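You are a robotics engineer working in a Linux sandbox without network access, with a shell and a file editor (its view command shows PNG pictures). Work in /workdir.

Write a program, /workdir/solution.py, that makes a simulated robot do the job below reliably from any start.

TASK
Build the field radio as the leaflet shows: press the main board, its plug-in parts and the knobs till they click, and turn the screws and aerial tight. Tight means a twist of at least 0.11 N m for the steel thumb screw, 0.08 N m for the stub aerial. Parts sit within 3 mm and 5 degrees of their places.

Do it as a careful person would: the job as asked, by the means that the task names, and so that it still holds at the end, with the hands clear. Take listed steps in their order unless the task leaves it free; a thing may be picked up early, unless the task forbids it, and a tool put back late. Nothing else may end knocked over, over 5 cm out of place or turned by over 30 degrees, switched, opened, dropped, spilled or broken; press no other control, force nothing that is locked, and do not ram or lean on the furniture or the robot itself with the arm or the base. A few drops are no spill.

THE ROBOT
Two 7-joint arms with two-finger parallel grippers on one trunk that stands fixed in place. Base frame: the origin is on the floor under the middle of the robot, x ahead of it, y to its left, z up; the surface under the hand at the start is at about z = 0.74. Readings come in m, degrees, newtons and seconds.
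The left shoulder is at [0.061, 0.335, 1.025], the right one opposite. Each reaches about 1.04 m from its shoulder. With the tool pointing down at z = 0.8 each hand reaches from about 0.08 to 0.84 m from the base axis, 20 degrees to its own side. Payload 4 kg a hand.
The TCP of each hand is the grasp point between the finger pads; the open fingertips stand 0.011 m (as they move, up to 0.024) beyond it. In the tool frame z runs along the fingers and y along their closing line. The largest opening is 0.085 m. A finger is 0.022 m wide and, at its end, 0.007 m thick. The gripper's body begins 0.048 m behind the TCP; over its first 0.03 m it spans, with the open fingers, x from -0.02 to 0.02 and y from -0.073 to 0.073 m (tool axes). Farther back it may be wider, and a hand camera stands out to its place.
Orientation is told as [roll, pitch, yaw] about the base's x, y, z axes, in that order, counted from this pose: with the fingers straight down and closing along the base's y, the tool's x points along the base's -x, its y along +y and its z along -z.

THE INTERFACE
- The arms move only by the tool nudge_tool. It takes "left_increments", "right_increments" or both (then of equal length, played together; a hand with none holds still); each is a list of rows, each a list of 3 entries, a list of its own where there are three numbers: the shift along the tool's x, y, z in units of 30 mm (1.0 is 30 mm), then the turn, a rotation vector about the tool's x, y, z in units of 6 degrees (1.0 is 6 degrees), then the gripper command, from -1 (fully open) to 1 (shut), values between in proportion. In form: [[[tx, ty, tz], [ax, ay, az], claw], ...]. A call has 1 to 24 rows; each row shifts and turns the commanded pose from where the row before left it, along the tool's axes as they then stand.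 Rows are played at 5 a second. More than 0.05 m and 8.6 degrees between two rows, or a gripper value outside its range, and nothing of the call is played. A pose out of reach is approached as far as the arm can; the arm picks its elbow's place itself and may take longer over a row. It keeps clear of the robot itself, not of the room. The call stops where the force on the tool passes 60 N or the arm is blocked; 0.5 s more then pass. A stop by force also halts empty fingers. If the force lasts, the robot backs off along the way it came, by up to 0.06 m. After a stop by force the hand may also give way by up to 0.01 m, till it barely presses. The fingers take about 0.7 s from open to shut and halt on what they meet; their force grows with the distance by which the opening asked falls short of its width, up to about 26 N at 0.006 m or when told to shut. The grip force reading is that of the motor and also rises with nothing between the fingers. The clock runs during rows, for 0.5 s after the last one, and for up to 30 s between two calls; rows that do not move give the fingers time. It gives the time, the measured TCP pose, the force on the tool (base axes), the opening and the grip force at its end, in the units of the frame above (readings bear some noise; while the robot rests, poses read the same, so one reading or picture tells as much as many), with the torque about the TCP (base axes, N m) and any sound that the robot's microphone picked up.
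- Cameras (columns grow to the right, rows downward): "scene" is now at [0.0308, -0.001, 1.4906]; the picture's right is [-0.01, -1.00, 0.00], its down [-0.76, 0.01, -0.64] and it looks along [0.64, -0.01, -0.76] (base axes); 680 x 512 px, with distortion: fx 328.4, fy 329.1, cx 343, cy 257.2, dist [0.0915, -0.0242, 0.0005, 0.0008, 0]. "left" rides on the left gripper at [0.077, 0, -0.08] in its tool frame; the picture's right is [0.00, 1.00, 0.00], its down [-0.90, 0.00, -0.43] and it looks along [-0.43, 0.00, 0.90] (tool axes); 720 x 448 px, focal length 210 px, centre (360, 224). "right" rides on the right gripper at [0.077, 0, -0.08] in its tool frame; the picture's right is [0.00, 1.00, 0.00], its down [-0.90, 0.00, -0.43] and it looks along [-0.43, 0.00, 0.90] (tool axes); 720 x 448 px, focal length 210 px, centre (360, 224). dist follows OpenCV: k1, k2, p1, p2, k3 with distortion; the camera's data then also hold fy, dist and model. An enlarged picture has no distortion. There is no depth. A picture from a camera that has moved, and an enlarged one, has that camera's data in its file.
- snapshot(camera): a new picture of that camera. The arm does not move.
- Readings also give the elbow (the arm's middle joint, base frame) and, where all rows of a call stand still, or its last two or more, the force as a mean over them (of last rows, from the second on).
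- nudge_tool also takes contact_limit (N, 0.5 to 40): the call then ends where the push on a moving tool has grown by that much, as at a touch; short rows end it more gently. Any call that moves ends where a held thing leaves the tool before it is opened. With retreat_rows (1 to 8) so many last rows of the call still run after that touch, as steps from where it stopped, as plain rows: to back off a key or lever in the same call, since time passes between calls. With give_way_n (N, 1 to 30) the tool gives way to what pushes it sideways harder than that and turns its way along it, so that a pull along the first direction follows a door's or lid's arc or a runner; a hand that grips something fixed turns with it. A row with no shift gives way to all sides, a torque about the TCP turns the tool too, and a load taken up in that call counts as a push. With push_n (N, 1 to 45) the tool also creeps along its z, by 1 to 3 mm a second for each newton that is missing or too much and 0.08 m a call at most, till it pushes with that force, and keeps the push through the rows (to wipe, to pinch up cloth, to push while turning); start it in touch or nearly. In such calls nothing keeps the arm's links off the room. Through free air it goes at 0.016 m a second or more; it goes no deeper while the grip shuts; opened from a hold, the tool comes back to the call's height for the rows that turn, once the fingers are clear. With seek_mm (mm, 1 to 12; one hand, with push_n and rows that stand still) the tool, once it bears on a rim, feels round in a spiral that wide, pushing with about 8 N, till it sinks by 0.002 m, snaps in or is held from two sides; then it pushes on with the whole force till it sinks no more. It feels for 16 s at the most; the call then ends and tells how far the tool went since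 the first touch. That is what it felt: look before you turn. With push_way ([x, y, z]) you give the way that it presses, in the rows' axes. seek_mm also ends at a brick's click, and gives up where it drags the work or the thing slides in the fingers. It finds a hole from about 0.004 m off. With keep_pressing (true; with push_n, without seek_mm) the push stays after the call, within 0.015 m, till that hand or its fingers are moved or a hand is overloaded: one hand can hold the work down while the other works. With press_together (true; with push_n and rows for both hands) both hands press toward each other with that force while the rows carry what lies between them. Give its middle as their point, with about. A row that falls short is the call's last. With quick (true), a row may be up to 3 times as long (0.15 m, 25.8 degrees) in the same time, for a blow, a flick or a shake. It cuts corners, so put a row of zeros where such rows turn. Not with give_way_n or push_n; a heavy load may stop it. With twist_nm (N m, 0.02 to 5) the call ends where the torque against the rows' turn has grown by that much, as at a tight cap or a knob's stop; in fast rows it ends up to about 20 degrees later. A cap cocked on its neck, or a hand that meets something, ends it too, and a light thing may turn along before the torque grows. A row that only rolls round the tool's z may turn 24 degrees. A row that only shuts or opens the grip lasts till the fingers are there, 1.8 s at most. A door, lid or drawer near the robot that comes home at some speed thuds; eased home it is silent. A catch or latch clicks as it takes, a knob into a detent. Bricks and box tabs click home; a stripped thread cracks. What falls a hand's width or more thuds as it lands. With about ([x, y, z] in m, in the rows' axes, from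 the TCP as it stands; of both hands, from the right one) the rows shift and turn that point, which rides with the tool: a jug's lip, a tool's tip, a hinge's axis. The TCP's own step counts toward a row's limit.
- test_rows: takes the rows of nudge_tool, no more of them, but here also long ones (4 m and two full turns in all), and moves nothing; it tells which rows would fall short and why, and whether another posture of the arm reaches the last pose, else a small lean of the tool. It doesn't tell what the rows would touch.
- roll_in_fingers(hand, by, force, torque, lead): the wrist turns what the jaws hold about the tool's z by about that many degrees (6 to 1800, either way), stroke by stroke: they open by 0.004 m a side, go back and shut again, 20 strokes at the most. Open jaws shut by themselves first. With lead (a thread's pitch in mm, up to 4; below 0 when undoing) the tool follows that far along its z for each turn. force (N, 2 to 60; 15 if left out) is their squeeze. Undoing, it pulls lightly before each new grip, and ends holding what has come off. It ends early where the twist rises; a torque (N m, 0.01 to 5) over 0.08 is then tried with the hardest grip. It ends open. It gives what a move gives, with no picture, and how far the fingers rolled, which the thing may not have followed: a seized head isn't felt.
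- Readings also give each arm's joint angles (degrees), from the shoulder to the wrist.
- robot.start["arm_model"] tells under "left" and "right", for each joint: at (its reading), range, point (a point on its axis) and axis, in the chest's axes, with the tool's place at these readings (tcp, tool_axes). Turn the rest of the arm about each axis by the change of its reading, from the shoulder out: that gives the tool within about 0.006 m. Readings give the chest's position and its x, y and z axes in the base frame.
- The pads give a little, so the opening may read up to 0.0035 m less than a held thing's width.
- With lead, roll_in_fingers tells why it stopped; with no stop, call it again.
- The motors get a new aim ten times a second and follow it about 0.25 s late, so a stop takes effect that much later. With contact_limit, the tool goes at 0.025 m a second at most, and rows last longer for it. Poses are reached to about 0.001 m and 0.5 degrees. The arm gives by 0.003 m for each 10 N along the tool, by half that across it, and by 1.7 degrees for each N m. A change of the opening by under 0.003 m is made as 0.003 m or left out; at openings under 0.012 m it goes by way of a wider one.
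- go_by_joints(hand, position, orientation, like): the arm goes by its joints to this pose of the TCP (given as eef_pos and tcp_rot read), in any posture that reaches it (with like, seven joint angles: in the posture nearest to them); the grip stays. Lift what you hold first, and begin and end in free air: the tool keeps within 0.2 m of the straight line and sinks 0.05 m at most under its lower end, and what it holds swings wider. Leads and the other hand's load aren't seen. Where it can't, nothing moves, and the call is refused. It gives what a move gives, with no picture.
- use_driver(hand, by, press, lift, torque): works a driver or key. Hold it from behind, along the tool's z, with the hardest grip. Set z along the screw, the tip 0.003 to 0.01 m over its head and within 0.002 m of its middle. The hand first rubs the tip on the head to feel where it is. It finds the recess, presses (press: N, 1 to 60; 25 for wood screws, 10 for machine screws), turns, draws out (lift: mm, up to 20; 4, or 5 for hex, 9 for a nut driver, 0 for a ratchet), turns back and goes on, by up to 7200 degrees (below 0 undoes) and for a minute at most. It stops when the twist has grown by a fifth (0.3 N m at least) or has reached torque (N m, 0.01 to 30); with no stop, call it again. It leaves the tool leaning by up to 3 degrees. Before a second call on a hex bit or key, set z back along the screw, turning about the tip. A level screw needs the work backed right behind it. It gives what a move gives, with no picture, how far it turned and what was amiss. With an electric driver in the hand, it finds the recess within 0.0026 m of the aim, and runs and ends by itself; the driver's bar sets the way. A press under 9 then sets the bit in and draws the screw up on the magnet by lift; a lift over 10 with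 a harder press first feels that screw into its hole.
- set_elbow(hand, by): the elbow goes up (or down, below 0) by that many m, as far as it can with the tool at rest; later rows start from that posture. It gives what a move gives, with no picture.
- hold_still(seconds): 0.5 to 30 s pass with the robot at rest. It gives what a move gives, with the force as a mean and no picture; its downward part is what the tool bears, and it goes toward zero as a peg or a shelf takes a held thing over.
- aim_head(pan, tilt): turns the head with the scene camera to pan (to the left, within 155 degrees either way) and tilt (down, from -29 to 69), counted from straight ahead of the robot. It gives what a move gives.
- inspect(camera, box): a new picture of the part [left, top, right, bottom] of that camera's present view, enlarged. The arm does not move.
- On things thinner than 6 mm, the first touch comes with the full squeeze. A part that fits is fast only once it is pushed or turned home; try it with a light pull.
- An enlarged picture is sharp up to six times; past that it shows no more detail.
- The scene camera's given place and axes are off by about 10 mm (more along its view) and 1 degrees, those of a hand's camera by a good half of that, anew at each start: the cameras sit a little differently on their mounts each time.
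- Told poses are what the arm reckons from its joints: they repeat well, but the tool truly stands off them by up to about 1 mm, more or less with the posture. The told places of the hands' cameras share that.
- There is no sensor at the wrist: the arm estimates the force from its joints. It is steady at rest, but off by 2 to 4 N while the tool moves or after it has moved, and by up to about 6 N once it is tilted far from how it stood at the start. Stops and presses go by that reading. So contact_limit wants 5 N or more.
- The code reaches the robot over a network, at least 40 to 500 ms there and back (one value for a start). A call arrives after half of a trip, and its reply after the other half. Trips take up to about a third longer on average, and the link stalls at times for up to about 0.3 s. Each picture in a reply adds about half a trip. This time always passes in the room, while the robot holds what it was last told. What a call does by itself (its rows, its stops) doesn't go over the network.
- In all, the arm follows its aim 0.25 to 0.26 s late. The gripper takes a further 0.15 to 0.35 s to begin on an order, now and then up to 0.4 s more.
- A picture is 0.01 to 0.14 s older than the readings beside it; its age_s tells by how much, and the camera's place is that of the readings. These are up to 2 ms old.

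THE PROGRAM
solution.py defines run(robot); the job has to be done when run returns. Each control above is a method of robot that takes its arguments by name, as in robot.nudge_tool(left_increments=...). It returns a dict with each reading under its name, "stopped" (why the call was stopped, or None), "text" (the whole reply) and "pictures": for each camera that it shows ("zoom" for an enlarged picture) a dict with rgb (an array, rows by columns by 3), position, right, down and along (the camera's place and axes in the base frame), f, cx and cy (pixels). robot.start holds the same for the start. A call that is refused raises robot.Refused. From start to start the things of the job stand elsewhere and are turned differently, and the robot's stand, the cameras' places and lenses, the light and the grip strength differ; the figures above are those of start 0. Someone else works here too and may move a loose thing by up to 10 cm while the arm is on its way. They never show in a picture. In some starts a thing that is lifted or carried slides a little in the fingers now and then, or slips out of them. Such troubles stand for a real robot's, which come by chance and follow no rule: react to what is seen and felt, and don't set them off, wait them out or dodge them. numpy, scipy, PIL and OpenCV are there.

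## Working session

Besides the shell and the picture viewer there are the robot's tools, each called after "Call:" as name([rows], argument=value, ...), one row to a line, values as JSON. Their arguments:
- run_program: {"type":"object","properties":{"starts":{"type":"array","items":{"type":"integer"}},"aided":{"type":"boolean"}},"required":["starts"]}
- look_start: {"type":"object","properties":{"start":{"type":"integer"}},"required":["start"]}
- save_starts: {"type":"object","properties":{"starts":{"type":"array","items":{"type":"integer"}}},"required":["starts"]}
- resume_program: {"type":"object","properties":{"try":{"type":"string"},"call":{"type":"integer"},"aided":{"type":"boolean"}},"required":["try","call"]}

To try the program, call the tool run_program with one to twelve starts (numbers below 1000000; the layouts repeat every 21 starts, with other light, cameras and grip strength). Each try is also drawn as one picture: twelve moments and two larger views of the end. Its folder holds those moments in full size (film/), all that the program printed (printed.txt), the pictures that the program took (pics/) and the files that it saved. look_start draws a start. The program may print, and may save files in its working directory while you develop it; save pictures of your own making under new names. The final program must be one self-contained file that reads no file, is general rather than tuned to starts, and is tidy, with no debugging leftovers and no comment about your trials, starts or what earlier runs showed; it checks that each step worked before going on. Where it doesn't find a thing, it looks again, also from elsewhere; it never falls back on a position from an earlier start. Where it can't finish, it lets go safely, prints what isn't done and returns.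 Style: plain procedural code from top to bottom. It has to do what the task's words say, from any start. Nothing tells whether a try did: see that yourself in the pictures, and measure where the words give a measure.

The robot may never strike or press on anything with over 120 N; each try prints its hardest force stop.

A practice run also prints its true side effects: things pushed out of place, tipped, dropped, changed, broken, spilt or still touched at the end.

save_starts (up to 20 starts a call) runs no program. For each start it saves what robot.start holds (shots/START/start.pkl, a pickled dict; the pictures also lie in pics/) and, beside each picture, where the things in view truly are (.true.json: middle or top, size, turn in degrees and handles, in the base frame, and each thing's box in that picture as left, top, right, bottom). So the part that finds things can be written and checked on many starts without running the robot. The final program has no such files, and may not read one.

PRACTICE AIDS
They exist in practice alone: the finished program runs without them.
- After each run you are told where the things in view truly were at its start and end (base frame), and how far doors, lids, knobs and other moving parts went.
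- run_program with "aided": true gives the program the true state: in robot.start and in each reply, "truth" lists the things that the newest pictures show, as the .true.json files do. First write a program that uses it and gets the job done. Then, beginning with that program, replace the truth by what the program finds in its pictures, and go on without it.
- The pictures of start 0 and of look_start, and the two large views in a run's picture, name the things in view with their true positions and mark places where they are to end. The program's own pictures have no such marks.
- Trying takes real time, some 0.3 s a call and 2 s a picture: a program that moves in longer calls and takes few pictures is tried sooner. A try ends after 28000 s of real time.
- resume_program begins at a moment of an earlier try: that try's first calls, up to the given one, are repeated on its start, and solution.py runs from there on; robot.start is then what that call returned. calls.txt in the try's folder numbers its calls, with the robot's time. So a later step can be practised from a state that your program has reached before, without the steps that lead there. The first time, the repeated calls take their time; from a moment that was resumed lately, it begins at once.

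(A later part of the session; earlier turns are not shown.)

```bash
cd /workdir && ls && wc -l src/*.py && python lint.py | grep -v "unused local"
```

```text
Ds.pkl
base.py
best2.pkl
build.py
cal.pkl
colours.pkl
dev.py
devhooks.py
e1.py
e2.py
e3.py
e4.py
e5.py
e6.py
e7.py
e8.py
e9.py
ed.py
exp_base.py
fits.pkl
geo.py
joints.pkl
lg.sh
lint.py
loc.pkl
mont.py
o1.txt
o2.txt
o21.txt
o25.txt
o3.txt
o39.txt
o62a.txt
o62b.txt
oheld.txt
p1.py
p2.py
p3.py
p4.py
pics
rd.py
ref.pkl
runs
sh.py
sheet.py
shots
sight.pkl
sight2.pkl
solution.py
src
src_bak1
src_bak2
src_bak3
src_bak4
src_bak5
src_bak6
src_bak7
src_bak8
src_bak9
start0
t1.py
t10.py
t11.py
t12.py
t13.py
t14.py
t15.py
t16.py
t17.out
t17.py
t18.py
t19.py
t2.py
t20.py
t21.py
t22.py
t23.py
t24.py
t25.py
t26.py
t27.py
t28.py
t29.py
t3.py
t30.py
t31.py
t32.py
t33.py
t34.py
t35.py
t36.py
t37.py
t38.py
t39.py
t4.py
t40.py
t41.py
t42.py
t43.py
t44.py
t45.py
t5.py
t50.py
t51.py
t52.py
t53.py
t54.py
t55.py
t56.py
t57.py
t58.py
t59.py
t6.py
t60.py
t61.py
t62.py
t63.py
t64.py
t65.py
t66.py
t67.py
t68.py
t69.py
t7.py
t70.py
t71.py
t72.py
t73.py
t74.py
t75.py
t76.py
t77.py
t78.py
t79.py
t8.py
t80.py
t81.py
t82.py
t83.py
t84.py
t85.py
t86.py
t9.py
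tex.pkl
tools_truth.py
v
   240 src/a_geometry.py
   144 src/b_models.py
   111 src/c_fit.py
   305 src/d_search.py
   104 src/d_world.py
   355 src/e_robot.py
   330 src/f_scene.py
   292 src/g_plan.py
   647 src/h_job.py
  2528 total
duplicates []
unused ['run']
shadows [('hidden_by', 'blocked'), ('match_edges', 'grid'), ('match_edges', 'strips'), ('aspect', 'inside'), ('rows_of', 'move'), ('camera_pose', 'picture'), ('look_pose', 'shown'), ('cheapest_route', 'finish'), ('cheapest_route', 'grip'), ('look_at_plug', 'plug')]
lines 2494 longest 192
```

```bash
cd /workdir && cat src/f_scene.py
```

```text
# ---------------------------------------------------------------- finding the things

HOLDERS = [f'{kind} holder' for kind in ('tuner', 'processor', 'display', 'crystal', 'buzzer')]
COUNTS = {'screw': 4, 'knob': 3}
PLATES = ['lid', 'board']
UPRIGHT = ['case', 'bar'] + PLATES + HOLDERS

# Things are sought group by group, the most striking first; each shows itself by these materials, over this width.
GROUPS = [{'lid': (['olive'], 150)}, {'board': (['green'], 90)}, {'bar': (['black'], 120)},
          {'battery': (['orange', 'corners'], 45), 'display': (['screen', 'purple'], 35), 'processor': (['blue'], 35), 'tuner': (['red'], 30)},
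          dict.fromkeys(HOLDERS, (['black', 'corners'], 22)), dict.fromkeys(['knob', 'buzzer', 'aerial'], (['black', 'corners'], 22)),
          {'shield': (['metal', 'corners'], 40), 'screw': (['metal', 'corners'], 22), 'crystal': (['metal', 'corners'], 22)}]
SIGNS = {'case': (['olive'], 150), **{kind: signs for group in GROUPS for kind, signs in group.items()}}

# What each thing scores in clear view.
CLEAR = {'case': 700, 'lid': 600, 'board': 330, 'bar': 350, 'battery': 200, 'display': 190, 'processor': 190, 'tuner': 130, 'knob': 160,
         'buzzer': 95, 'aerial': 150, 'shield': 180, 'screw': 125, 'crystal': 75, **dict.fromkeys(HOLDERS, 180)}


def halved(plan):
    return plan[::2, ::2]


def doubled(plan):
    return cv2.resize(plan, PLAN_SIZE[::-1], interpolation=cv2.INTER_NEAREST)


def find_mat(views):
    """Roughly where the mat lies, or None."""
    blue = np.uint8(plan_view(views, 'mat', TABLE + 12) > 0.3)
    blue = cv2.morphologyEx(cv2.morphologyEx(blue, cv2.MORPH_OPEN, np.ones((3, 3))), cv2.MORPH_CLOSE, np.ones((25, 25)))
    outlines = cv2.findContours(blue, cv2.RETR_EXTERNAL, cv2.CHAIN_APPROX_SIMPLE)[0]
    if not outlines:
        return None
    corners = PLAN_CORNER + 2 * cv2.boxPoints(cv2.minAreaRect(max(outlines, key=cv2.contourArea)))[:, ::-1]
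    short, long = sorted(np.diff(corners[:3], axis=0), key=np.linalg.norm)
    if np.abs(np.linalg.norm([long, short], axis=1) - MODELS['mat']['size'][:2]).max() > 50:
        return None
    return shift(*corners.mean(0), TABLE + 12) @ spin(np.degrees(np.arctan2(long[1], long[0])) % 180 - 180)


def lay_ground(job, views, mat):
    """The table with the mat on it; wherever else the table isn't seen behind the mat's front edge, something tall is assumed."""
    ground = np.full(PLAN_SIZE, mat[2, 3] - 12, np.float32)
    cells, heights = imprint(MODELS['mat'], mat)
    ground[cells] = heights
    wood = cv2.morphologyEx(np.uint8(cv2.blur(plan_view(views, 'wood', TABLE), (3, 3)) > 0.02), cv2.MORPH_OPEN, np.ones((4, 4)))
    table = cv2.morphologyEx(wood | halved(padded(ground, 12) > mat[2, 3] - 6), cv2.MORPH_CLOSE, np.ones((3, 31)))
    table |= cv2.erode(cv2.dilate(table, np.ones((33, 33))), np.ones((65, 65)))
    job['bench'] = doubled(table) > 0
    job['bare mat'] = doubled(cv2.medianBlur(np.uint8(plan_view(views, 'mat', mat[2, 3]) > 0.2), 5)) > 0
    ground[~job['bench'] & (np.arange(PLAN_SIZE[0])[:, None] > cells[0].min() + 50)] += 300
    job['ground'], job['mat'] = ground, mat
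    update_relief(job)


def spots_for(job, views, kind, count, on_top=False):
    """Places on the bench, or on top of the large things, that look as if this kind of thing might lie there."""
    materials, width = SIGNS[kind]
    level = job['mat'][2, 3] + (20 if kind in ['case'] + PLATES else 8)
    area = (job['bench'] | np.roll(job['bench'], -10, 0)) & (padded(relief_of(job) - job['ground'], 1) < 1)
    if on_top:
        tops = relief_with(job, bases(job))
        area = padded(tops - job['ground'], 100 if kind in PLATES else 15) > 1
        level = np.median(tops[area & job['bench']]) + 8
    plan = np.mean([plan_view(views, name, level, 0) for name in materials], 0) * halved(area)
    return [np.r_[PLAN_CORNER + 2 * cell, level] for cell in peaks(plan, width / 2, count, 0.08)]


def fit_at(job, views, kind, spot):
    """The way a thing of this kind would best lie near a spot, with its score."""
    m, seen = MODELS[kind], views_of(views, spot, 4 if kind in ['bar'] + PLATES else 2)
    if len(seen) < min(1 if job['vain searches'] else 2, len(views)):
        return None, -np.inf
    poses = attitudes(m, kind in UPRIGHT)
    floors = relief_with(job, bases(job))[cells_of(spot + grid(span(20, 5), span(20, 5), [0]))]
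    floors = np.r_[floors[floors < TABLE + 100], [TABLE] * bool(floors.max() >= TABLE + 100)]
    if m['size'][0] > 100:
        poses = shift(*spot[:2], min(floors.max(), job['mat'][2, 3]) + 10 * (kind in PLATES)) @ poses
        fits = [home_in(seen, m, best_of(seen, m, poses, grid(span(40, 5), span(40, 5), [0]), 4, 1, 0)[0], 14)]
        if kind in PLATES and fits[0][1] < CLEAR[kind] and (job['searches'] or named(job, kind)):
            fits.append(find_tipped(seen, m, np.r_[spot[:2], job['mat'][2, 3] + m['size'][2] / 2 + 26]))
        return max(fits, key=lambda fit: fit[1])
    around = span(max(9, 0.36 * m['size'].max()), 3)
    levels = 6 * np.unique(np.round(np.r_[floors - floors.min(), 6] / 6))
    if kind in UPRIGHT:
        rough = best_of(seen, m, shift(*spot[:2], job['mat'][2, 3]) @ poses, grid(around, around, [0]), 1.5, 8, 2.5)
        return polish(seen, m, rough, (3, 3, 1, 1, 1, 8))
    rough = best_of(seen, m, shift(*spot[:2], floors.min()) @ poses, grid(around, around, levels), 1.5, 8, 2.5)
    poses = (rough[:, None] @ about(turn(grid(*[span(9, 9)] * 3)), m['middle'])).reshape(-1, 4, 4)
    return polish(seen, m, best_of(seen, m, poses, grid(*[span(3, 1.5)] * 3), 0.8, 5, 1.5), (3, 3, 3, 10, 10, 10))


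def perches(job, kind):
    """The poses in which screws stand in the bar."""
    bars = [thing for thing in standing(job) if thing['kind'] == 'bar' and kind == 'screw']
    return [bar['pose'] @ shift(x, 0, 3) for bar in bars for x in BAR_HOLES]


def unlikely(job, kind, T):
    """Whether a thing at this pose would share its room with another one, or was looked for there in vain."""
    m = MODELS[kind]
    points, middle = apply(T, m['faces'][:, 0]), apply(T, m['middle'])
    for thing in standing(job):
        other, local = thing['model'], apply(inverse(thing['pose']), points)
        if np.linalg.norm(middle_of(thing) - middle) < np.linalg.norm(other['size'] + m['size']) / 2:
            large = other['size'].max() > 100
            if np.mean(inside(other, local, 0.3) if large else depth_in(planes_of(ConvexHull(other['corners'])), local) > -0.5) > 0.2:
                return True
    return any(kind == other and np.linalg.norm(middle - place) < 10 for other, place in job['mistaken'])


def lost(job, kind):
    held = [load[0] for load in job['held'].values() if load]
    return [thing for thing in named(job, kind) if thing['pose'] is None and not any(thing is other for other in held)]


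def strayed(job, kind):
    """The lost things that haven't been looked for where they were last seen."""
    return [thing for thing in lost(job, kind) if thing['last seen'] is not None]


def missing(job, kind):
    return COUNTS.get(kind, 1) - len(named(job, kind)) + len(lost(job, kind))


def note(job, kind, T):
    if not lost(job, kind):
        job['things'].append(new_thing(kind, None))
    thing = lost(job, kind)[0]
    put(thing, T)
    return thing


def without(views, things):
    """Copies of the views in which these things and the fingers tell nothing."""
    views = [dict(view) for view in views]
    for view in views:
        mask_fingers(view)
        for thing in things:
            blank(view, thing['model']['solids'], thing['pose'])
    return views


def locate(job, views, passes):
    """Finds in the views those things whose places aren't known.

    Each pass has the least share of a clear score that it accepts, how many spots more it tries, and whether it looks on top of things.
    """
    fits, plain = {}, without(views, [])
    for least, spare, on_top in passes:
        views = without(views, standing(job, *bases(job) * on_top))
        for group in GROUPS:
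            kinds = [kind for kind in group if missing(job, kind) and (kind in SEATS or not on_top)]
            found = []
            for kind in kinds:
                alike = sum(missing(job, other) for other in kinds if SIGNS[other] == SIGNS[kind])
                for spot in spots_for(job, views, kind, alike + alike // 2 + spare, on_top):
                    if (kind, *spot) not in fits:
                        fits[kind, *spot] = fit_at(job, views, kind, spot)
                    found.append((*fits[kind, *spot], kind))
                found += [(*polish(seen, MODELS[kind], [T], (1, 1, 1, 1, 1, 1)), kind)
                          for T in perches(job, kind) if (seen := views_of(plain, T[:3, 3]))]
            for T, score, kind in sorted(found, key=lambda item: -item[1] / CLEAR[item[2]]):
                if score > least * CLEAR[kind] and missing(job, kind) and not unlikely(job, kind, T):
                    note(job, kind, T)
                    log('located', kind, round(score), apply(T, MODELS[kind]['middle']).round(), round(float(angle_between(T[:3, 2], Z))), on_top) #dev
                    for view in views:
                        blank(view, MODELS[kind]['solids'], T)
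            job['dbg'] = job.get('dbg', []) + found #dev
    update_relief(job)


# ---------------------------------------------------------------- calibrating the hand cameras on the case

MOUNT_SPREAD = np.array([4, 4, 7, 0.5, 0.5, 0.5])
ARM_SPREAD = np.array([0.3, 0.3, 0.3, 0.05, 0.05, 0.05])
CASE_POINTS = box(200, 100, 3, 36)
PAD_POINTS = box(22, 85, -20, 8)


def remounted(view, error):
    return {**view, 'pose': view['tool'] @ MOUNT @ error}


def sighting(view, T, points):
    """Where a view shows these points of a fitted model, and how finely."""
    return project(view, apply(T, points)), scale_at(view, T[:3, 3])


def mount_from(views, sightings, case, fingers=None):
    """The camera's mounting error and the case's pose that agree best with the sightings of the case and the pads."""
    def misfit(x):
        error, T, slips = step_of(x[:6]), case @ step_of(x[6:12]), x[12:].reshape(-1, 6)
        parts = [x[:6] / MOUNT_SPREAD, [(T[2, 3] - TABLE - 12) / 3], T[:2, 2] / 0.002, np.ravel(slips / ARM_SPREAD)]
        for view, slip, (uv, scale) in zip(views, slips, sightings):
            truly = remounted({**view, 'tool': view['tool'] @ step_of(slip)}, error)
            parts.append(np.ravel(project(truly, apply(T, CASE_POINTS)) - uv) / scale / 0.25)
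        if fingers:
            view, (uv, scale) = fingers
            parts.append(np.ravel(project(remounted(view, error), apply(view['tool'], PAD_POINTS)) - uv) / scale / 0.2)
        return np.concatenate(parts)

    x = least_squares(misfit, np.zeros(12 + 6 * len(views)), loss='soft_l1').x
    return step_of(x[:6]), case @ step_of(x[6:12])


def fit_pads(view):
    view = {**view, 'mask': np.zeros_like(view['mask'])}
    pads, tool = model(pad_solids(view['opening'])), view['tool']
    ray = unit(tool[:3, 3] - view['pose'][:3, 3])
    poses = (pose(np.outer(span(4.5, 0.75), ray))[:, None] @ tool @ spin(span(1.5, 0.5))).reshape(-1, 4, 4)
    rough = best_of([view], pads, poses, grid(span(4, 0.5), span(4, 0.5), [0]) @ view['pose'][:3, :3].T, 0.4, 5, 0.8)
    return view, sighting(view, best_fit([view], pads, [tool, *rough], (1, 1, 1, 0.5, 0.5, 0.5), (0.6, 0.4, 0.4)), PAD_POINTS)


def calibrate(views, fingers, case):
    """The mounting error of a hand's camera and the pose of the case, from views of the case and one of the open pads."""
    m, spread = MODELS['case'], (2, 2, 3, 1, 1, 1)
    fits = [settle([view], m, home_in([view], m, case, 28)[0], spread) for view in views]
    sightings = [sighting(view, T, CASE_POINTS) for view, T in zip(views, fits)]
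    error, case = mount_from(views, sightings, case)
    for _ in range(2):
        pads = fit_pads(remounted(fingers, error))
        moved = [remounted(view, error) for view in views]
        fits = [best_fit([new], m, [case, new['pose'] @ inverse(old['pose']) @ T], spread) for old, new, T in zip(views, moved, fits)]
        views = moved
        error, case = mount_from(views, [sighting(view, T, CASE_POINTS) for view, T in zip(views, fits)], case, pads)
    log('calibrated', [round(support([remounted(view, error)], m, case, 0.4), 2) for view in views], [round(support([view], m, T, 0.4), 2) for view, T in zip(views, fits)]) #dev
    return error, case


# ---------------------------------------------------------------- the survey

def wide_picture(job, hand, shot=None):
    shot = shot or call(job, 'snapshot', camera=hand)['pictures'][hand]
    return view_of(job, hand, shot, np.r_[camera_pose(shot)[:2, 3], TABLE])


def aim(job, hand, eye, tilt, yaw=180):
    """Puts the camera at the eye, with the fingers turned by a yaw and pointing ahead by some tilt."""
    axes = turn((0, -tilt, 0)) @ spin(yaw) @ DOWN
    take_turn(job, hand)
    set_claw(job, hand, 85)
    travel(job, hand, pose(eye - apply(axes, MOUNT[:3, 3])) @ axes)


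def find_case(job):
    """Maps the bench and finds the case on it, roughly."""
    views = [wide_picture(job, hand, job['now'].get('pictures', {}).get(hand)) for hand in HANDS]
    for side in (100, 300, 0, None):
        mat = find_mat(views)
        if mat is not None:
            lay_ground(job, views, mat)
            fits = [fit_at(job, [view], 'case', spot) for view in views for spot in spots_for(job, [view], 'case', 3)]
            T, score = max(fits, key=lambda fit: fit[1], default=(None, 0))
            keep('find_case', views, fits=fits) #dev
            if score > 0.55 * CLEAR['case']:
                return views, T
        if side is None:
            raise Trouble('the case is not to be seen')
        views = []
        for hand in HANDS:
            aim(job, hand, (520, SIDE[hand] * side, 1150), 35)
            views.append(wide_picture(job, hand))


def calibrate_on(job, hand, case):
    """Learns how a hand's camera is mounted by viewing the case from three sides; gives the case's pose."""
    middle, points = case[:3, 3], apply(case, box(230, 130, 0, 40))
    eyes = [(middle + apply(spin(way), (away, 0, 215)), away / 100) for way in range(0, 360, 45) for away in (90, 160, 240)]
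    before = look(job, hand, eyes, points, 100)
    aim(job, hand, middle + (-90, 50 * SIDE[hand], 260), 20)
    front, fingers = picture(job, hand, points), picture(job, hand, apply(tool_of(job, hand), box(30, 110, -35, 20)))
    views = [view for view in (front, before, look(job, hand, eyes, points, -100)) if view]
    case = max((home_in([front], MODELS['case'], case @ spin(way), 28) for way in (0, 180)), key=lambda fit: fit[1])[0]
    job['lens'][hand]['error'], case = calibrate(views, fingers, case)
    keep('calibrate', views + [fingers], case=case, error=job['lens'][hand]['error']) #dev
    return case


def strips(job, hand, middle=0.0, width=1000.0):
    """Close views, from two sides, of that part of a band across the bench which lies on the hand's side."""
    x, y, z = job['mat'][:3, 3]
    views = []
    for ahead, tilt, stagger, order in ((-150, 0, 0.5, 1), (65, 15, 0, -1)):
        lanes = y + 185 * (np.arange(-3, 4) + (stagger + 0.3 * job['searches']) % 1)
        lanes = lanes[(np.abs(lanes - y - middle) < width / 2) & ((lanes > 0) == (hand == 'left'))]
        for lane in sorted(lanes, key=lambda lane: order * abs(lane)):
            aim(job, hand, (x + ahead, lane + 40 * SIDE[hand], z + 285), tilt, -90 * SIDE[hand])
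            views += [picture(job, hand, (x, lane, z) + box(250, 205, 0, 0, half)) for half in (-105, 115)]
    return views


def survey(job):
    job['things'].clear()
    wide, rough = find_case(job)
    case = note(job, 'case', rough)
    job['ground'] = np.maximum(job['ground'], TABLE + 90)
    update_relief(job)
    views = []
    for hand in HANDS:
        put(case, calibrate_on(job, hand, case['pose']))
        wide = [remounted(view, job['lens'][view['hand']]['error']) for view in wide] + [wide_picture(job, hand)]
        views += strips(job, hand)
    level = case['pose'][2, 3]
    mat = home_in(wide[-2:], MODELS['mat'], pose((*job['mat'][:2, 3], level), job['mat'][:3, :3]), 14)[0]
    lay_ground(job, wide + views, shift(*mat[:2, 3], level) @ spin(rotvec_of(mat)[2]))
    case['seat'], job['radio'] = pose(), case['model']
    locate(job, views, [(0.6, 4, False), (0.3, 8, False)])
    keep('survey', wide + views, mat=job['mat'], case=case['pose']) #dev


def search(job, kind):
    """Looks for a missing thing round where it was last seen, or else all over the bench."""
    count, band = missing(job, kind), (0, 1150)
    passes = [(0.6, 4, False), (0.45, 8, False), (0.55, 10, True), (0.3, 8, False), (0.35, 16, True)]
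    for thing in strayed(job, kind)[:1]:
        band, passes, thing['last seen'] = (thing['last seen'][1] - job['mat'][1, 3], 400), passes[:3], None
    job['searches'] += 1
    views = [view for hand in HANDS for view in strips(job, hand, *band)]
    keep('search', views, kind=kind, state=state_of(job)) #dev
    locate(job, views, passes)
    job['vain searches'] = (job['vain searches'] + 1) * (missing(job, kind) == count)
    if job['vain searches'] > 1:
        job['mistaken'].clear()
    if job['vain searches']:
        raise Trouble(f'the {kind} is not to be seen')
```

```bash
cd /workdir && sed -n 1,330p src/h_job.py
```

```text
# ---------------------------------------------------------------- looking closely

# From above, only their gold pads tell which way round these keyed modules lie.
PADDED = ('tuner', 'display')


def round_about(point, width):
    return point + box(width, width, -width / 4, width / 4)


def blocked(job, target, sights, *but):
    """Which of these lines of sight from a target are blocked."""
    return clearance(padded(relief_of(job, *but), 5), target + sights[:, None] * np.linspace(0.1, 1, 40)[:, None]) < 0


def stereo_views(job, hand, tool, thing):
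    """Two near views of a thing from different sides, with the hand turned as it is at the tool pose."""
    target = middle_of(thing)
    offsets = grid(span(100, 25), span(100, 25), (40, 60, 80, 105, 130))
    tools = pose(offsets) @ tool
    across, down, ahead = apply(inverse(tools @ MOUNT), target).T
    sights = apply(tools, MOUNT[:3, 3]) - target
    cost = (np.linalg.norm(sights, axis=1) / 80 + (angle_between(sights, Z) - 40).clip(0) / 15 + np.linalg.norm(offsets, axis=1) / 200
            + 10 * (np.abs(across / ahead) - 0.7).clip(0) + 10 * (np.abs(down / ahead + 0.35) - 0.3).clip(0)
            + 2 * blocked(job, target, sights, thing))
    usable = np.flatnonzero(in_reach(hand, tools, 2) & (headroom(job, hand, tools) > 15))
    if len(usable) < 2:
        job['beyond'][hand].append(tool)
        raise Trouble(f'the {hand} hand finds no room to look')
    pairs = cost[usable, None] + 1.2 * cost[usable] - angle_between(sights[usable, None], sights[usable]).clip(max=28) / 6
    views = []
    for i in np.unravel_index(pairs.argmin(), pairs.shape):
        travel(job, hand, tools[usable[i]])
        views.append(picture(job, hand, round_about(target, thing['model']['size'].max() + 25)))
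    return views


def stands_up(T):
    return T[2, 2] > 0.94


def rolled_up(kind, T):
    """A round thing that lies on its side, told with its x axis upward."""
    lying = (kind == 'buzzer' or MODELS[kind]['fold'] == ROUND) and abs(T[2, 2]) < 0.94
    return T @ spin(lying * np.degrees(np.arctan2(T[2, 1], T[2, 0])))


def at_rest(job, kind, T):
    """The pose nearest to T in which a thing would lie at rest, in the bar or on the level."""
    m, ups, T = MODELS[kind], ways_to_rest(kind), rolled_up(kind, T)
    for perch in perches(job, kind):
        if apart(m, T, perch) < 7:
            return perch
    T = about(swing(T[:3, :3] @ ups[(ups @ T[2, :3]).argmax()], Z), apply(T, m['middle'])) @ T
    return shift(z=-clearance(job['ground'], apply(T, m['corners']))) @ T


def fit_lying(job, views, thing):
    """The pose of a loose thing near its noted place, and how sure that is; lying at rest counts in favour of a pose."""
    kind, m, middle = thing['kind'], thing['model'], middle_of(thing)
    free, level = (1, 1, 1, 3, 3, 3), (1.5, 1.5, 0.4, 0.2, 0.2, 4)
    found = [polish(views, m, [thing['pose']], (3, 3, 3, 6, 6, 6))[0], fit_at(job, views, kind, middle)[0]]
    found = [T for T in found if T is not None]
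    resting = [at_rest(job, kind, T) for T in [thing['pose'], *found]]
    if kind not in UPRIGHT:
        poses = shift(*middle[:2], job['ground'][cells_of(middle)]) @ laid_down(m, ways_to_rest(kind), 7.5)
        resting += [rolled_up(kind, T) for T in best_of(views, m, poses, grid(span(9, 1.5), span(9, 1.5), [0]), 0.8, 4, 2.5)]
    fits = [(settle(views, m, T, free), 0) for T in found]
    fits += [(settle(views, m, refine(views, m, T, level, (2, 1.2, 0.8)), level), 0.1) for T in resting]
    poses, favour = map(np.array, zip(*fits))
    score = np.mean([[scores([view], m, T[None], grid(span(1, 0.5), span(1, 0.5), [0])).max() for T in poses] for view in views], 0)
    merit = np.array([support(views, m, T) for T in poses]) + 0.5 * score / max(score.max(), CLEAR[kind])
    DEV['fits'] = [(versus(kind, T), round(float(support(views, m, T)), 2), round(s)) for T, s in zip(poses, score)] #dev
    best = (merit + favour).argmax()
    return poses[best], merit[best]


def pads_shown(views, m, T):
    """How clearly the views show the gold pads of a module where this pose puts them."""
    total = 0
    for view in views:
        gold = np.log(view['image'] + 12) @ np.float32((0, 1.5, -1))
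        for dot in m['dots'][~hidden_by(m, m['dots'] + 0.1 * Z, apply(inverse(T), view['pose'][:3, 3]))]:
            middle, ring = (project(view, apply(T, dot + rod(width, 0, 0, sides=12))) for width in (0.8, 2.6))
            if shown(view, ring).all():
                middle, ring = (gold[tuple(uv.round().astype(int).T[::-1])] for uv in (middle, ring))
                total += np.clip((middle.max() - np.median(ring)) / 0.2 - 1, -1, 1)
    return total


def look_closely(job, hand, thing, tool):
    """Measures where a loose thing lies."""
    kind, m, middle, before = thing['kind'], thing['model'], middle_of(thing), thing['pose']
    take_turn(job, hand)
    set_claw(job, hand, 85)
    views = stereo_views(job, hand, tool, thing)
    T, merit = fit_lying(job, views, thing)
    keep('close', views, kind=kind, T=T, score=merit, before=before) #dev
    log('close', kind, round(merit, 2), 'moved', (apply(T, m['middle']) - middle).round(1), versus(kind, T)) #dev
    if merit < (0.95 if kind in UPRIGHT else 0.75):
        dismiss(job, thing)
        raise Trouble(f'the {kind} is not where it was')
    thing['plug seen'] &= np.linalg.norm(apply(T, m['middle']) - middle) < 4
    if thing['plug seen']:
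        T = min(T @ spin(np.arange(0, 360, 2)), key=lambda twin: gap(twin, before)[1])
    elif kind in PADDED:
        ahead = pads_shown(views, m, T) - pads_shown(views, m, T @ spin(180))
        thing['pads read'] = abs(ahead) > 1 or stands_up(T)
        T = T @ spin(180 * (thing['pads read'] and (ahead < 0) != thing['reversed']))
        log('pads', round(float(ahead), 1), thing['reversed'], versus(kind, T)) #dev
    put(thing, rolled_up(kind, T))
    update_relief(job)


def look_at_plug(job, hand, thing):
    """Finds from low views of its square plug how the standing buzzer is turned."""
    m, foot, turns = thing['model'], thing['pose'][:3, 3], spin(np.arange(0, 90, 3))
    plug, merit = model(m['solids'][:1], 0.4), np.zeros(len(turns))
    sights = np.vstack([apply(spin(np.arange(0, 360, 30)), (distance, 0, distance / 2)) for distance in (150, 190, 240)])
    cost = np.linalg.norm(sights, axis=1) / 60 + 9 * blocked(job, foot, sights, thing)
    for _ in range(3):
        if merit.max() > 1.1 or not (view := look(job, hand, zip(foot + sights, cost), round_about(middle_of(thing), 30))):
            break
        T = refine([view], m, thing['pose'], (1, 1, 0.5, 1, 1, 1), (1.2, 0.8, 0.5))
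        view['screens'] = [(model(m['solids'][1:]), T)]
        shares = np.array([support([view], plug, twin, 0.35) for twin in T @ turns])
        merit += shares + 0.5 * (np.roll(shares, 1) + np.roll(shares, -1))
        cost += 3 * (angle_between(sights, view['pose'][:3, 3] - foot) < 35)
        keep('plug', [view], kind='buzzer', T=T) #dev
        log('plug', merit.round(2), versus('buzzer', thing['pose'] @ turns[merit.argmax()])) #dev
    thing['plug seen'] = True
    put(thing, thing['pose'] @ turns[merit.argmax()])


def fit_held(view, m, held):
    """How a thing sits between the fingers, by a view in the tool's frame.

    One view tells little of depth, so the likelier mishaps are preferred: none, or a slide downward.
    """
    pinch = (fingertip(view['opening']) - 4) * Z
    sight, down = unit(np.array([pinch - view['pose'][:3, 3], -view['tool'][2, :3]]) * (1, 0, 1))
    aside = np.cross(Y, sight)
    reaches = (2, 1.2, 0.7, 0.5) if m['size'].max() > 100 else (1, 0.6, 0.4)
    mishaps = np.r_[grid([0], span(3.6, 1.2)), grid(np.arange(2.5, 11, 1.5), [0])]
    fits, merit = [], []
    for slide, step in mishaps:
        start = pose(slide * down + step * aside) @ held
        fits.append(refine([view], m, start, (0.6, 0.4, 0.12, 1, 0.5, 1), reaches, np.c_[aside, Y, sight]))
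        off = np.linalg.norm((apply(fits[-1] @ inverse(held), pinch) - pinch - slide * down) * (1, 0, 1))
        odds = 0.04 * off ** 2 / (1 + off / 2) + 0.07 * (slide > 0) + 0.004 * slide
        merit.append(support([view], m, fits[-1], 0.4) - odds)
    DEV['held'] = mishaps[np.argmax(merit)], round(merit[3], 2), round(max(merit), 2) #dev
    return fits[np.argmax(merit)] if max(merit) > 0.15 else held


def measure_held(job, hand):
    thing, held = job['held'][hand]
    m = thing['model']
    view = picture(job, hand, round_about(apply(tool_of(job, hand) @ held, m['middle']), m['size'].max() + 8))
    view['pose'] = inverse(view['tool']) @ view['pose']
    view['screens'] = [(job['radio'], inverse(view['tool']) @ case_of(job)['pose'])]
    job['held'][hand] = thing, fit_held(view, m, held)
    keep('held', [view], kind=thing['kind'], T=job['held'][hand][1], before=held) #dev
    log('held', thing['kind'], *DEV['held'], six_of(job['held'][hand][1] @ inverse(held), apply(held, m['middle'])), versus(thing['kind'], view['tool'] @ job['held'][hand][1])) #dev
    check_hold(job, hand)


def followed(job, views, m, T):
    """Where a thing stands now that stood on the mat at T; None if the views don't show it."""
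    for view in views:
        if view['load']:
            blank(view, view['load'][0]['model']['solids'], view['tool'] @ view['load'][1], 4)
    spread = (1.5, 1.5, 1, 0.3, 0.3, 0.7)
    T = shift(*T[:2, 3], job['mat'][2, 3]) @ spin(rotvec_of(T)[2])
    fit = settle(views, m, best_fit(views, m, [T, refine(views, m, T, spread, (3, 2, 1.5))], spread), spread)
    if support(views, m, fit) < 0.5:
        far = best_fit(views, m, best_of(views, m, T @ spin(span(6, 1.5)), grid(span(15, 1), span(15, 1), [0]), 1, 4, 2), spread)
        fit = far if support(views, m, far) > support(views, m, fit) + 0.15 else fit
    keep('followed', views, kind='bar' if m is MODELS['bar'] else 'radio', T=fit, before=T, parts=[(t['kind'], t['seat']) for t in fitted(job)]) #dev
    log('bar' if m is MODELS['bar'] else 'radio', round(support(views, m, fit), 2), six_of(fit @ inverse(T), T[:3, 3]), 'at', fit[:3, 3].round(1)) #dev
    return fit if support(views, m, fit) > 0.25 else None


def measure_base(job, base, views):
    """Finds anew where the bar stands, or the case with all that is fitted to it."""
    if base['kind'] == 'bar':
        T = followed(job, views, base['model'], base['pose'])
        if T is None:
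            lose(base, middle_of(base))
            raise Trouble('the bar is not where it was')
        put(base, T)
    elif (T := followed(job, views, job['radio'], base['pose'])) is not None:
        for thing in fitted(job):
            put(thing, T @ thing['seat'])
    update_relief(job)


# ---------------------------------------------------------------- taking and putting down

def above_by(job, hand, tool):
    return tool_of(job, hand)[2, 3] - tool[2, 3]


def sink(job, hand, tool, limit):
    """Moves over a pose and then straight down to it, ready to stop at a touch; tells how far it fell short.

    A long way down is aimed anew near its end if the arm has strayed, as it may when stretched out.
    """
    for goal in [shift(z=9) @ tool] * int(above_by(job, hand, tool) > 18) + [tool]:
        over = shift(z=above_by(job, hand, goal) - 2) @ goal
        if play(job, hand, np.concatenate([straight(tool_of(job, hand), over), straight(over, goal, 4)]), contact_limit=limit)['stopped']:
            break
        if goal is not tool and gap(tool_of(job, hand), goal)[0] < 1.3:
            job['tool'][hand] = goal
    return above_by(job, hand, tool)


def lower(job, hand, tool, limit):
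    height = np.clip(-headroom(job, hand, tool), 20, 60)
    travel(job, hand, shift(z=height) @ tool)
    return sink(job, hand, tool, limit)


def rise(job, hand, height=40):
    play(job, hand, drawn_in(hand, straight(tool_of(job, hand), shift(z=height) @ tool_of(job, hand), 12)))


def press(job, hand, force, **options):
    """Pushes down; a hard push is aimed a little inward, since the arm gives outward."""
    tool = tool_of(job, hand)
    way = unit(-Z - 0.15 * (force > 12) * unit(arm_of(hand, tool) * (1, 1, 0)))
    stay(job, hand, 8, push_n=force, push_way=(way @ tool[:3, :3]).tolist(), **options)


def shove(job, thing, plan):
    """Pushes a thing that can't be pinched where it lies."""
    hand, stroke = plan['hand'], plan['stroke']
    forget_setbacks(job)
    if stroke is None:
        raise Trouble(f"there is no way to take hold of the {thing['kind']}")
    take_turn(job, hand)
    set_claw(job, hand, 0)
    if lower(job, hand, plan['tool'], 8) < 3:
        move(job, hand, pose(stroke) @ plan['tool'], 3, contact_limit=8)
        put(thing, pose(SHOVE * unit(stroke)) @ thing['pose'])
        update_relief(job)
    rise(job, hand)


def pick_up(job, thing, seats):
    """Takes hold of a thing with a grip that serves to bring it nearer to a seat."""
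    kind, plan = thing['kind'], plan_for(job, thing, seats)
    for _ in range(4):
        hand = plan['hand']
        look_closely(job, hand, thing, plan['tool'])
        if (seat := seat_under(job, thing, seats)) is not None:
            return seat_in(job, thing, seat)
        if kind == 'buzzer' and stands_up(thing['pose']) and not thing['plug seen']:
            look_at_plug(job, hand, thing)
            plan = plan_for(job, thing, seats)
            continue
        plan = plan_for(job, thing, seats, hand)
        if plan['hand'] == hand and gap(plan['tool'], tool_of(job, hand))[1] < 40:
            break
    if 'stroke' in plan:
        return shove(job, thing, plan)
    hand, opening = plan['hand'], plan['width'] + plan['spare']
    take_turn(job, hand)
    set_claw(job, hand, opening)
    short = lower(job, hand, plan['tool'], 10)
    if short < 2:
        grip(job, hand, 0)
    log('pick', kind, hand, 'short', round(short, 1), 'width', plan['width'], round(opening_of(job, hand), 1), 'lean', lean_of(plan['tool']).round(), 'spare', plan['spare'], 'off', six_of(inverse(plan['tool']) @ tool_of(job, hand), np.zeros(3))) #dev
    if short >= 2 or abs(opening_of(job, hand) - plan['width'] + 1) > (10 if plan['rough'] else 4):
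        grip(job, hand, opening)
        rise(job, hand)
        thing['misses'] += 1
        job['beyond'][hand] += [plan['tool']] * (thing['misses'] > 1)
        raise Trouble(f'the fingers missed the {kind}')
    thing['taken at'] = tool_of(job, hand)
    off = about(inverse(thing['taken at']) @ plan['start'] @ plan['grip'], -20 * Z)
    job['held'][hand] = thing, about(step_of(np.r_[off[:3, 3], rotvec_of(off)] * (1, 0, 1, 0, 1, 0)), 20 * Z) @ inverse(plan['grip'])
    put(thing, None)
    update_relief(job)
    rise(job, hand, 35)
    measure_held(job, hand)
    if plan['rough']:
        set_down(job, hand, plan['goal'])


def let_go(job, hand):
    thing, held = job['held'][hand]
    put(thing, tool_of(job, hand) @ held)
    job['held'][hand] = None
    update_relief(job)
    grip(job, hand, opening_of(job, hand) + TIGHT)
    rise(job, hand)


def line_up(job, hand, base, seat):
    """Holds the thing just above a seat, which is given in the frame of its base; gives the tool's pose when it is home."""
    thing, views = job['held'][hand][0], []
    m = thing['model']
    lift = 5 - clearance(padded(relief_of(job), 2), apply(base['pose'] @ seat, m['edges'][:, 0]))
    for height in (lift + 35, lift):
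        travel(job, hand, shift(z=height) @ base['pose'] @ seat @ inverse(job['held'][hand][1]))
        measure_held(job, hand)
        if thing['kind'] != 'lid':
            views.append(picture(job, hand, round_about(apply(base['pose'], seat[:3, 3]), max(100, m['size'].max() + 60))))
            measure_base(job, base, views)
    return base['pose'] @ seat @ inverse(job['held'][hand][1])


def feed_in(job, hand, home, rim):
    """Lowers the held thing into an opening whose rim would stop it that far from home; tells whether it found the way in."""
    job['click'] = False
    short = sink(job, hand, shift(z=-1) @ home, 6) - 1
    log('FEED', job['held'][hand][0]['kind'], 'short', round(short, 1), 'rim', rim, 'lean', lean_of(home).round(), 'off', (tool_of(job, hand) - home)[:2, 3].round(1)) #dev
    if rim - 1.5 < short < rim + 3:
        press(job, hand, 10, seek_mm=3)
        log('SOUGHT', 'short', round(above_by(job, hand, home), 1), 'off', (tool_of(job, hand) - home)[:2, 3].round(1)) #dev
        aside = np.linalg.norm((tool_of(job, hand) - home)[:2, 3])
        return job['click'] or aside < 5 and above_by(job, hand, home) < max(short - 1.5, rim - 0.7)
    return short < rim


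def set_down(job, hand, place):
    """Puts the held thing on the mat, or a screw into the bar."""
```

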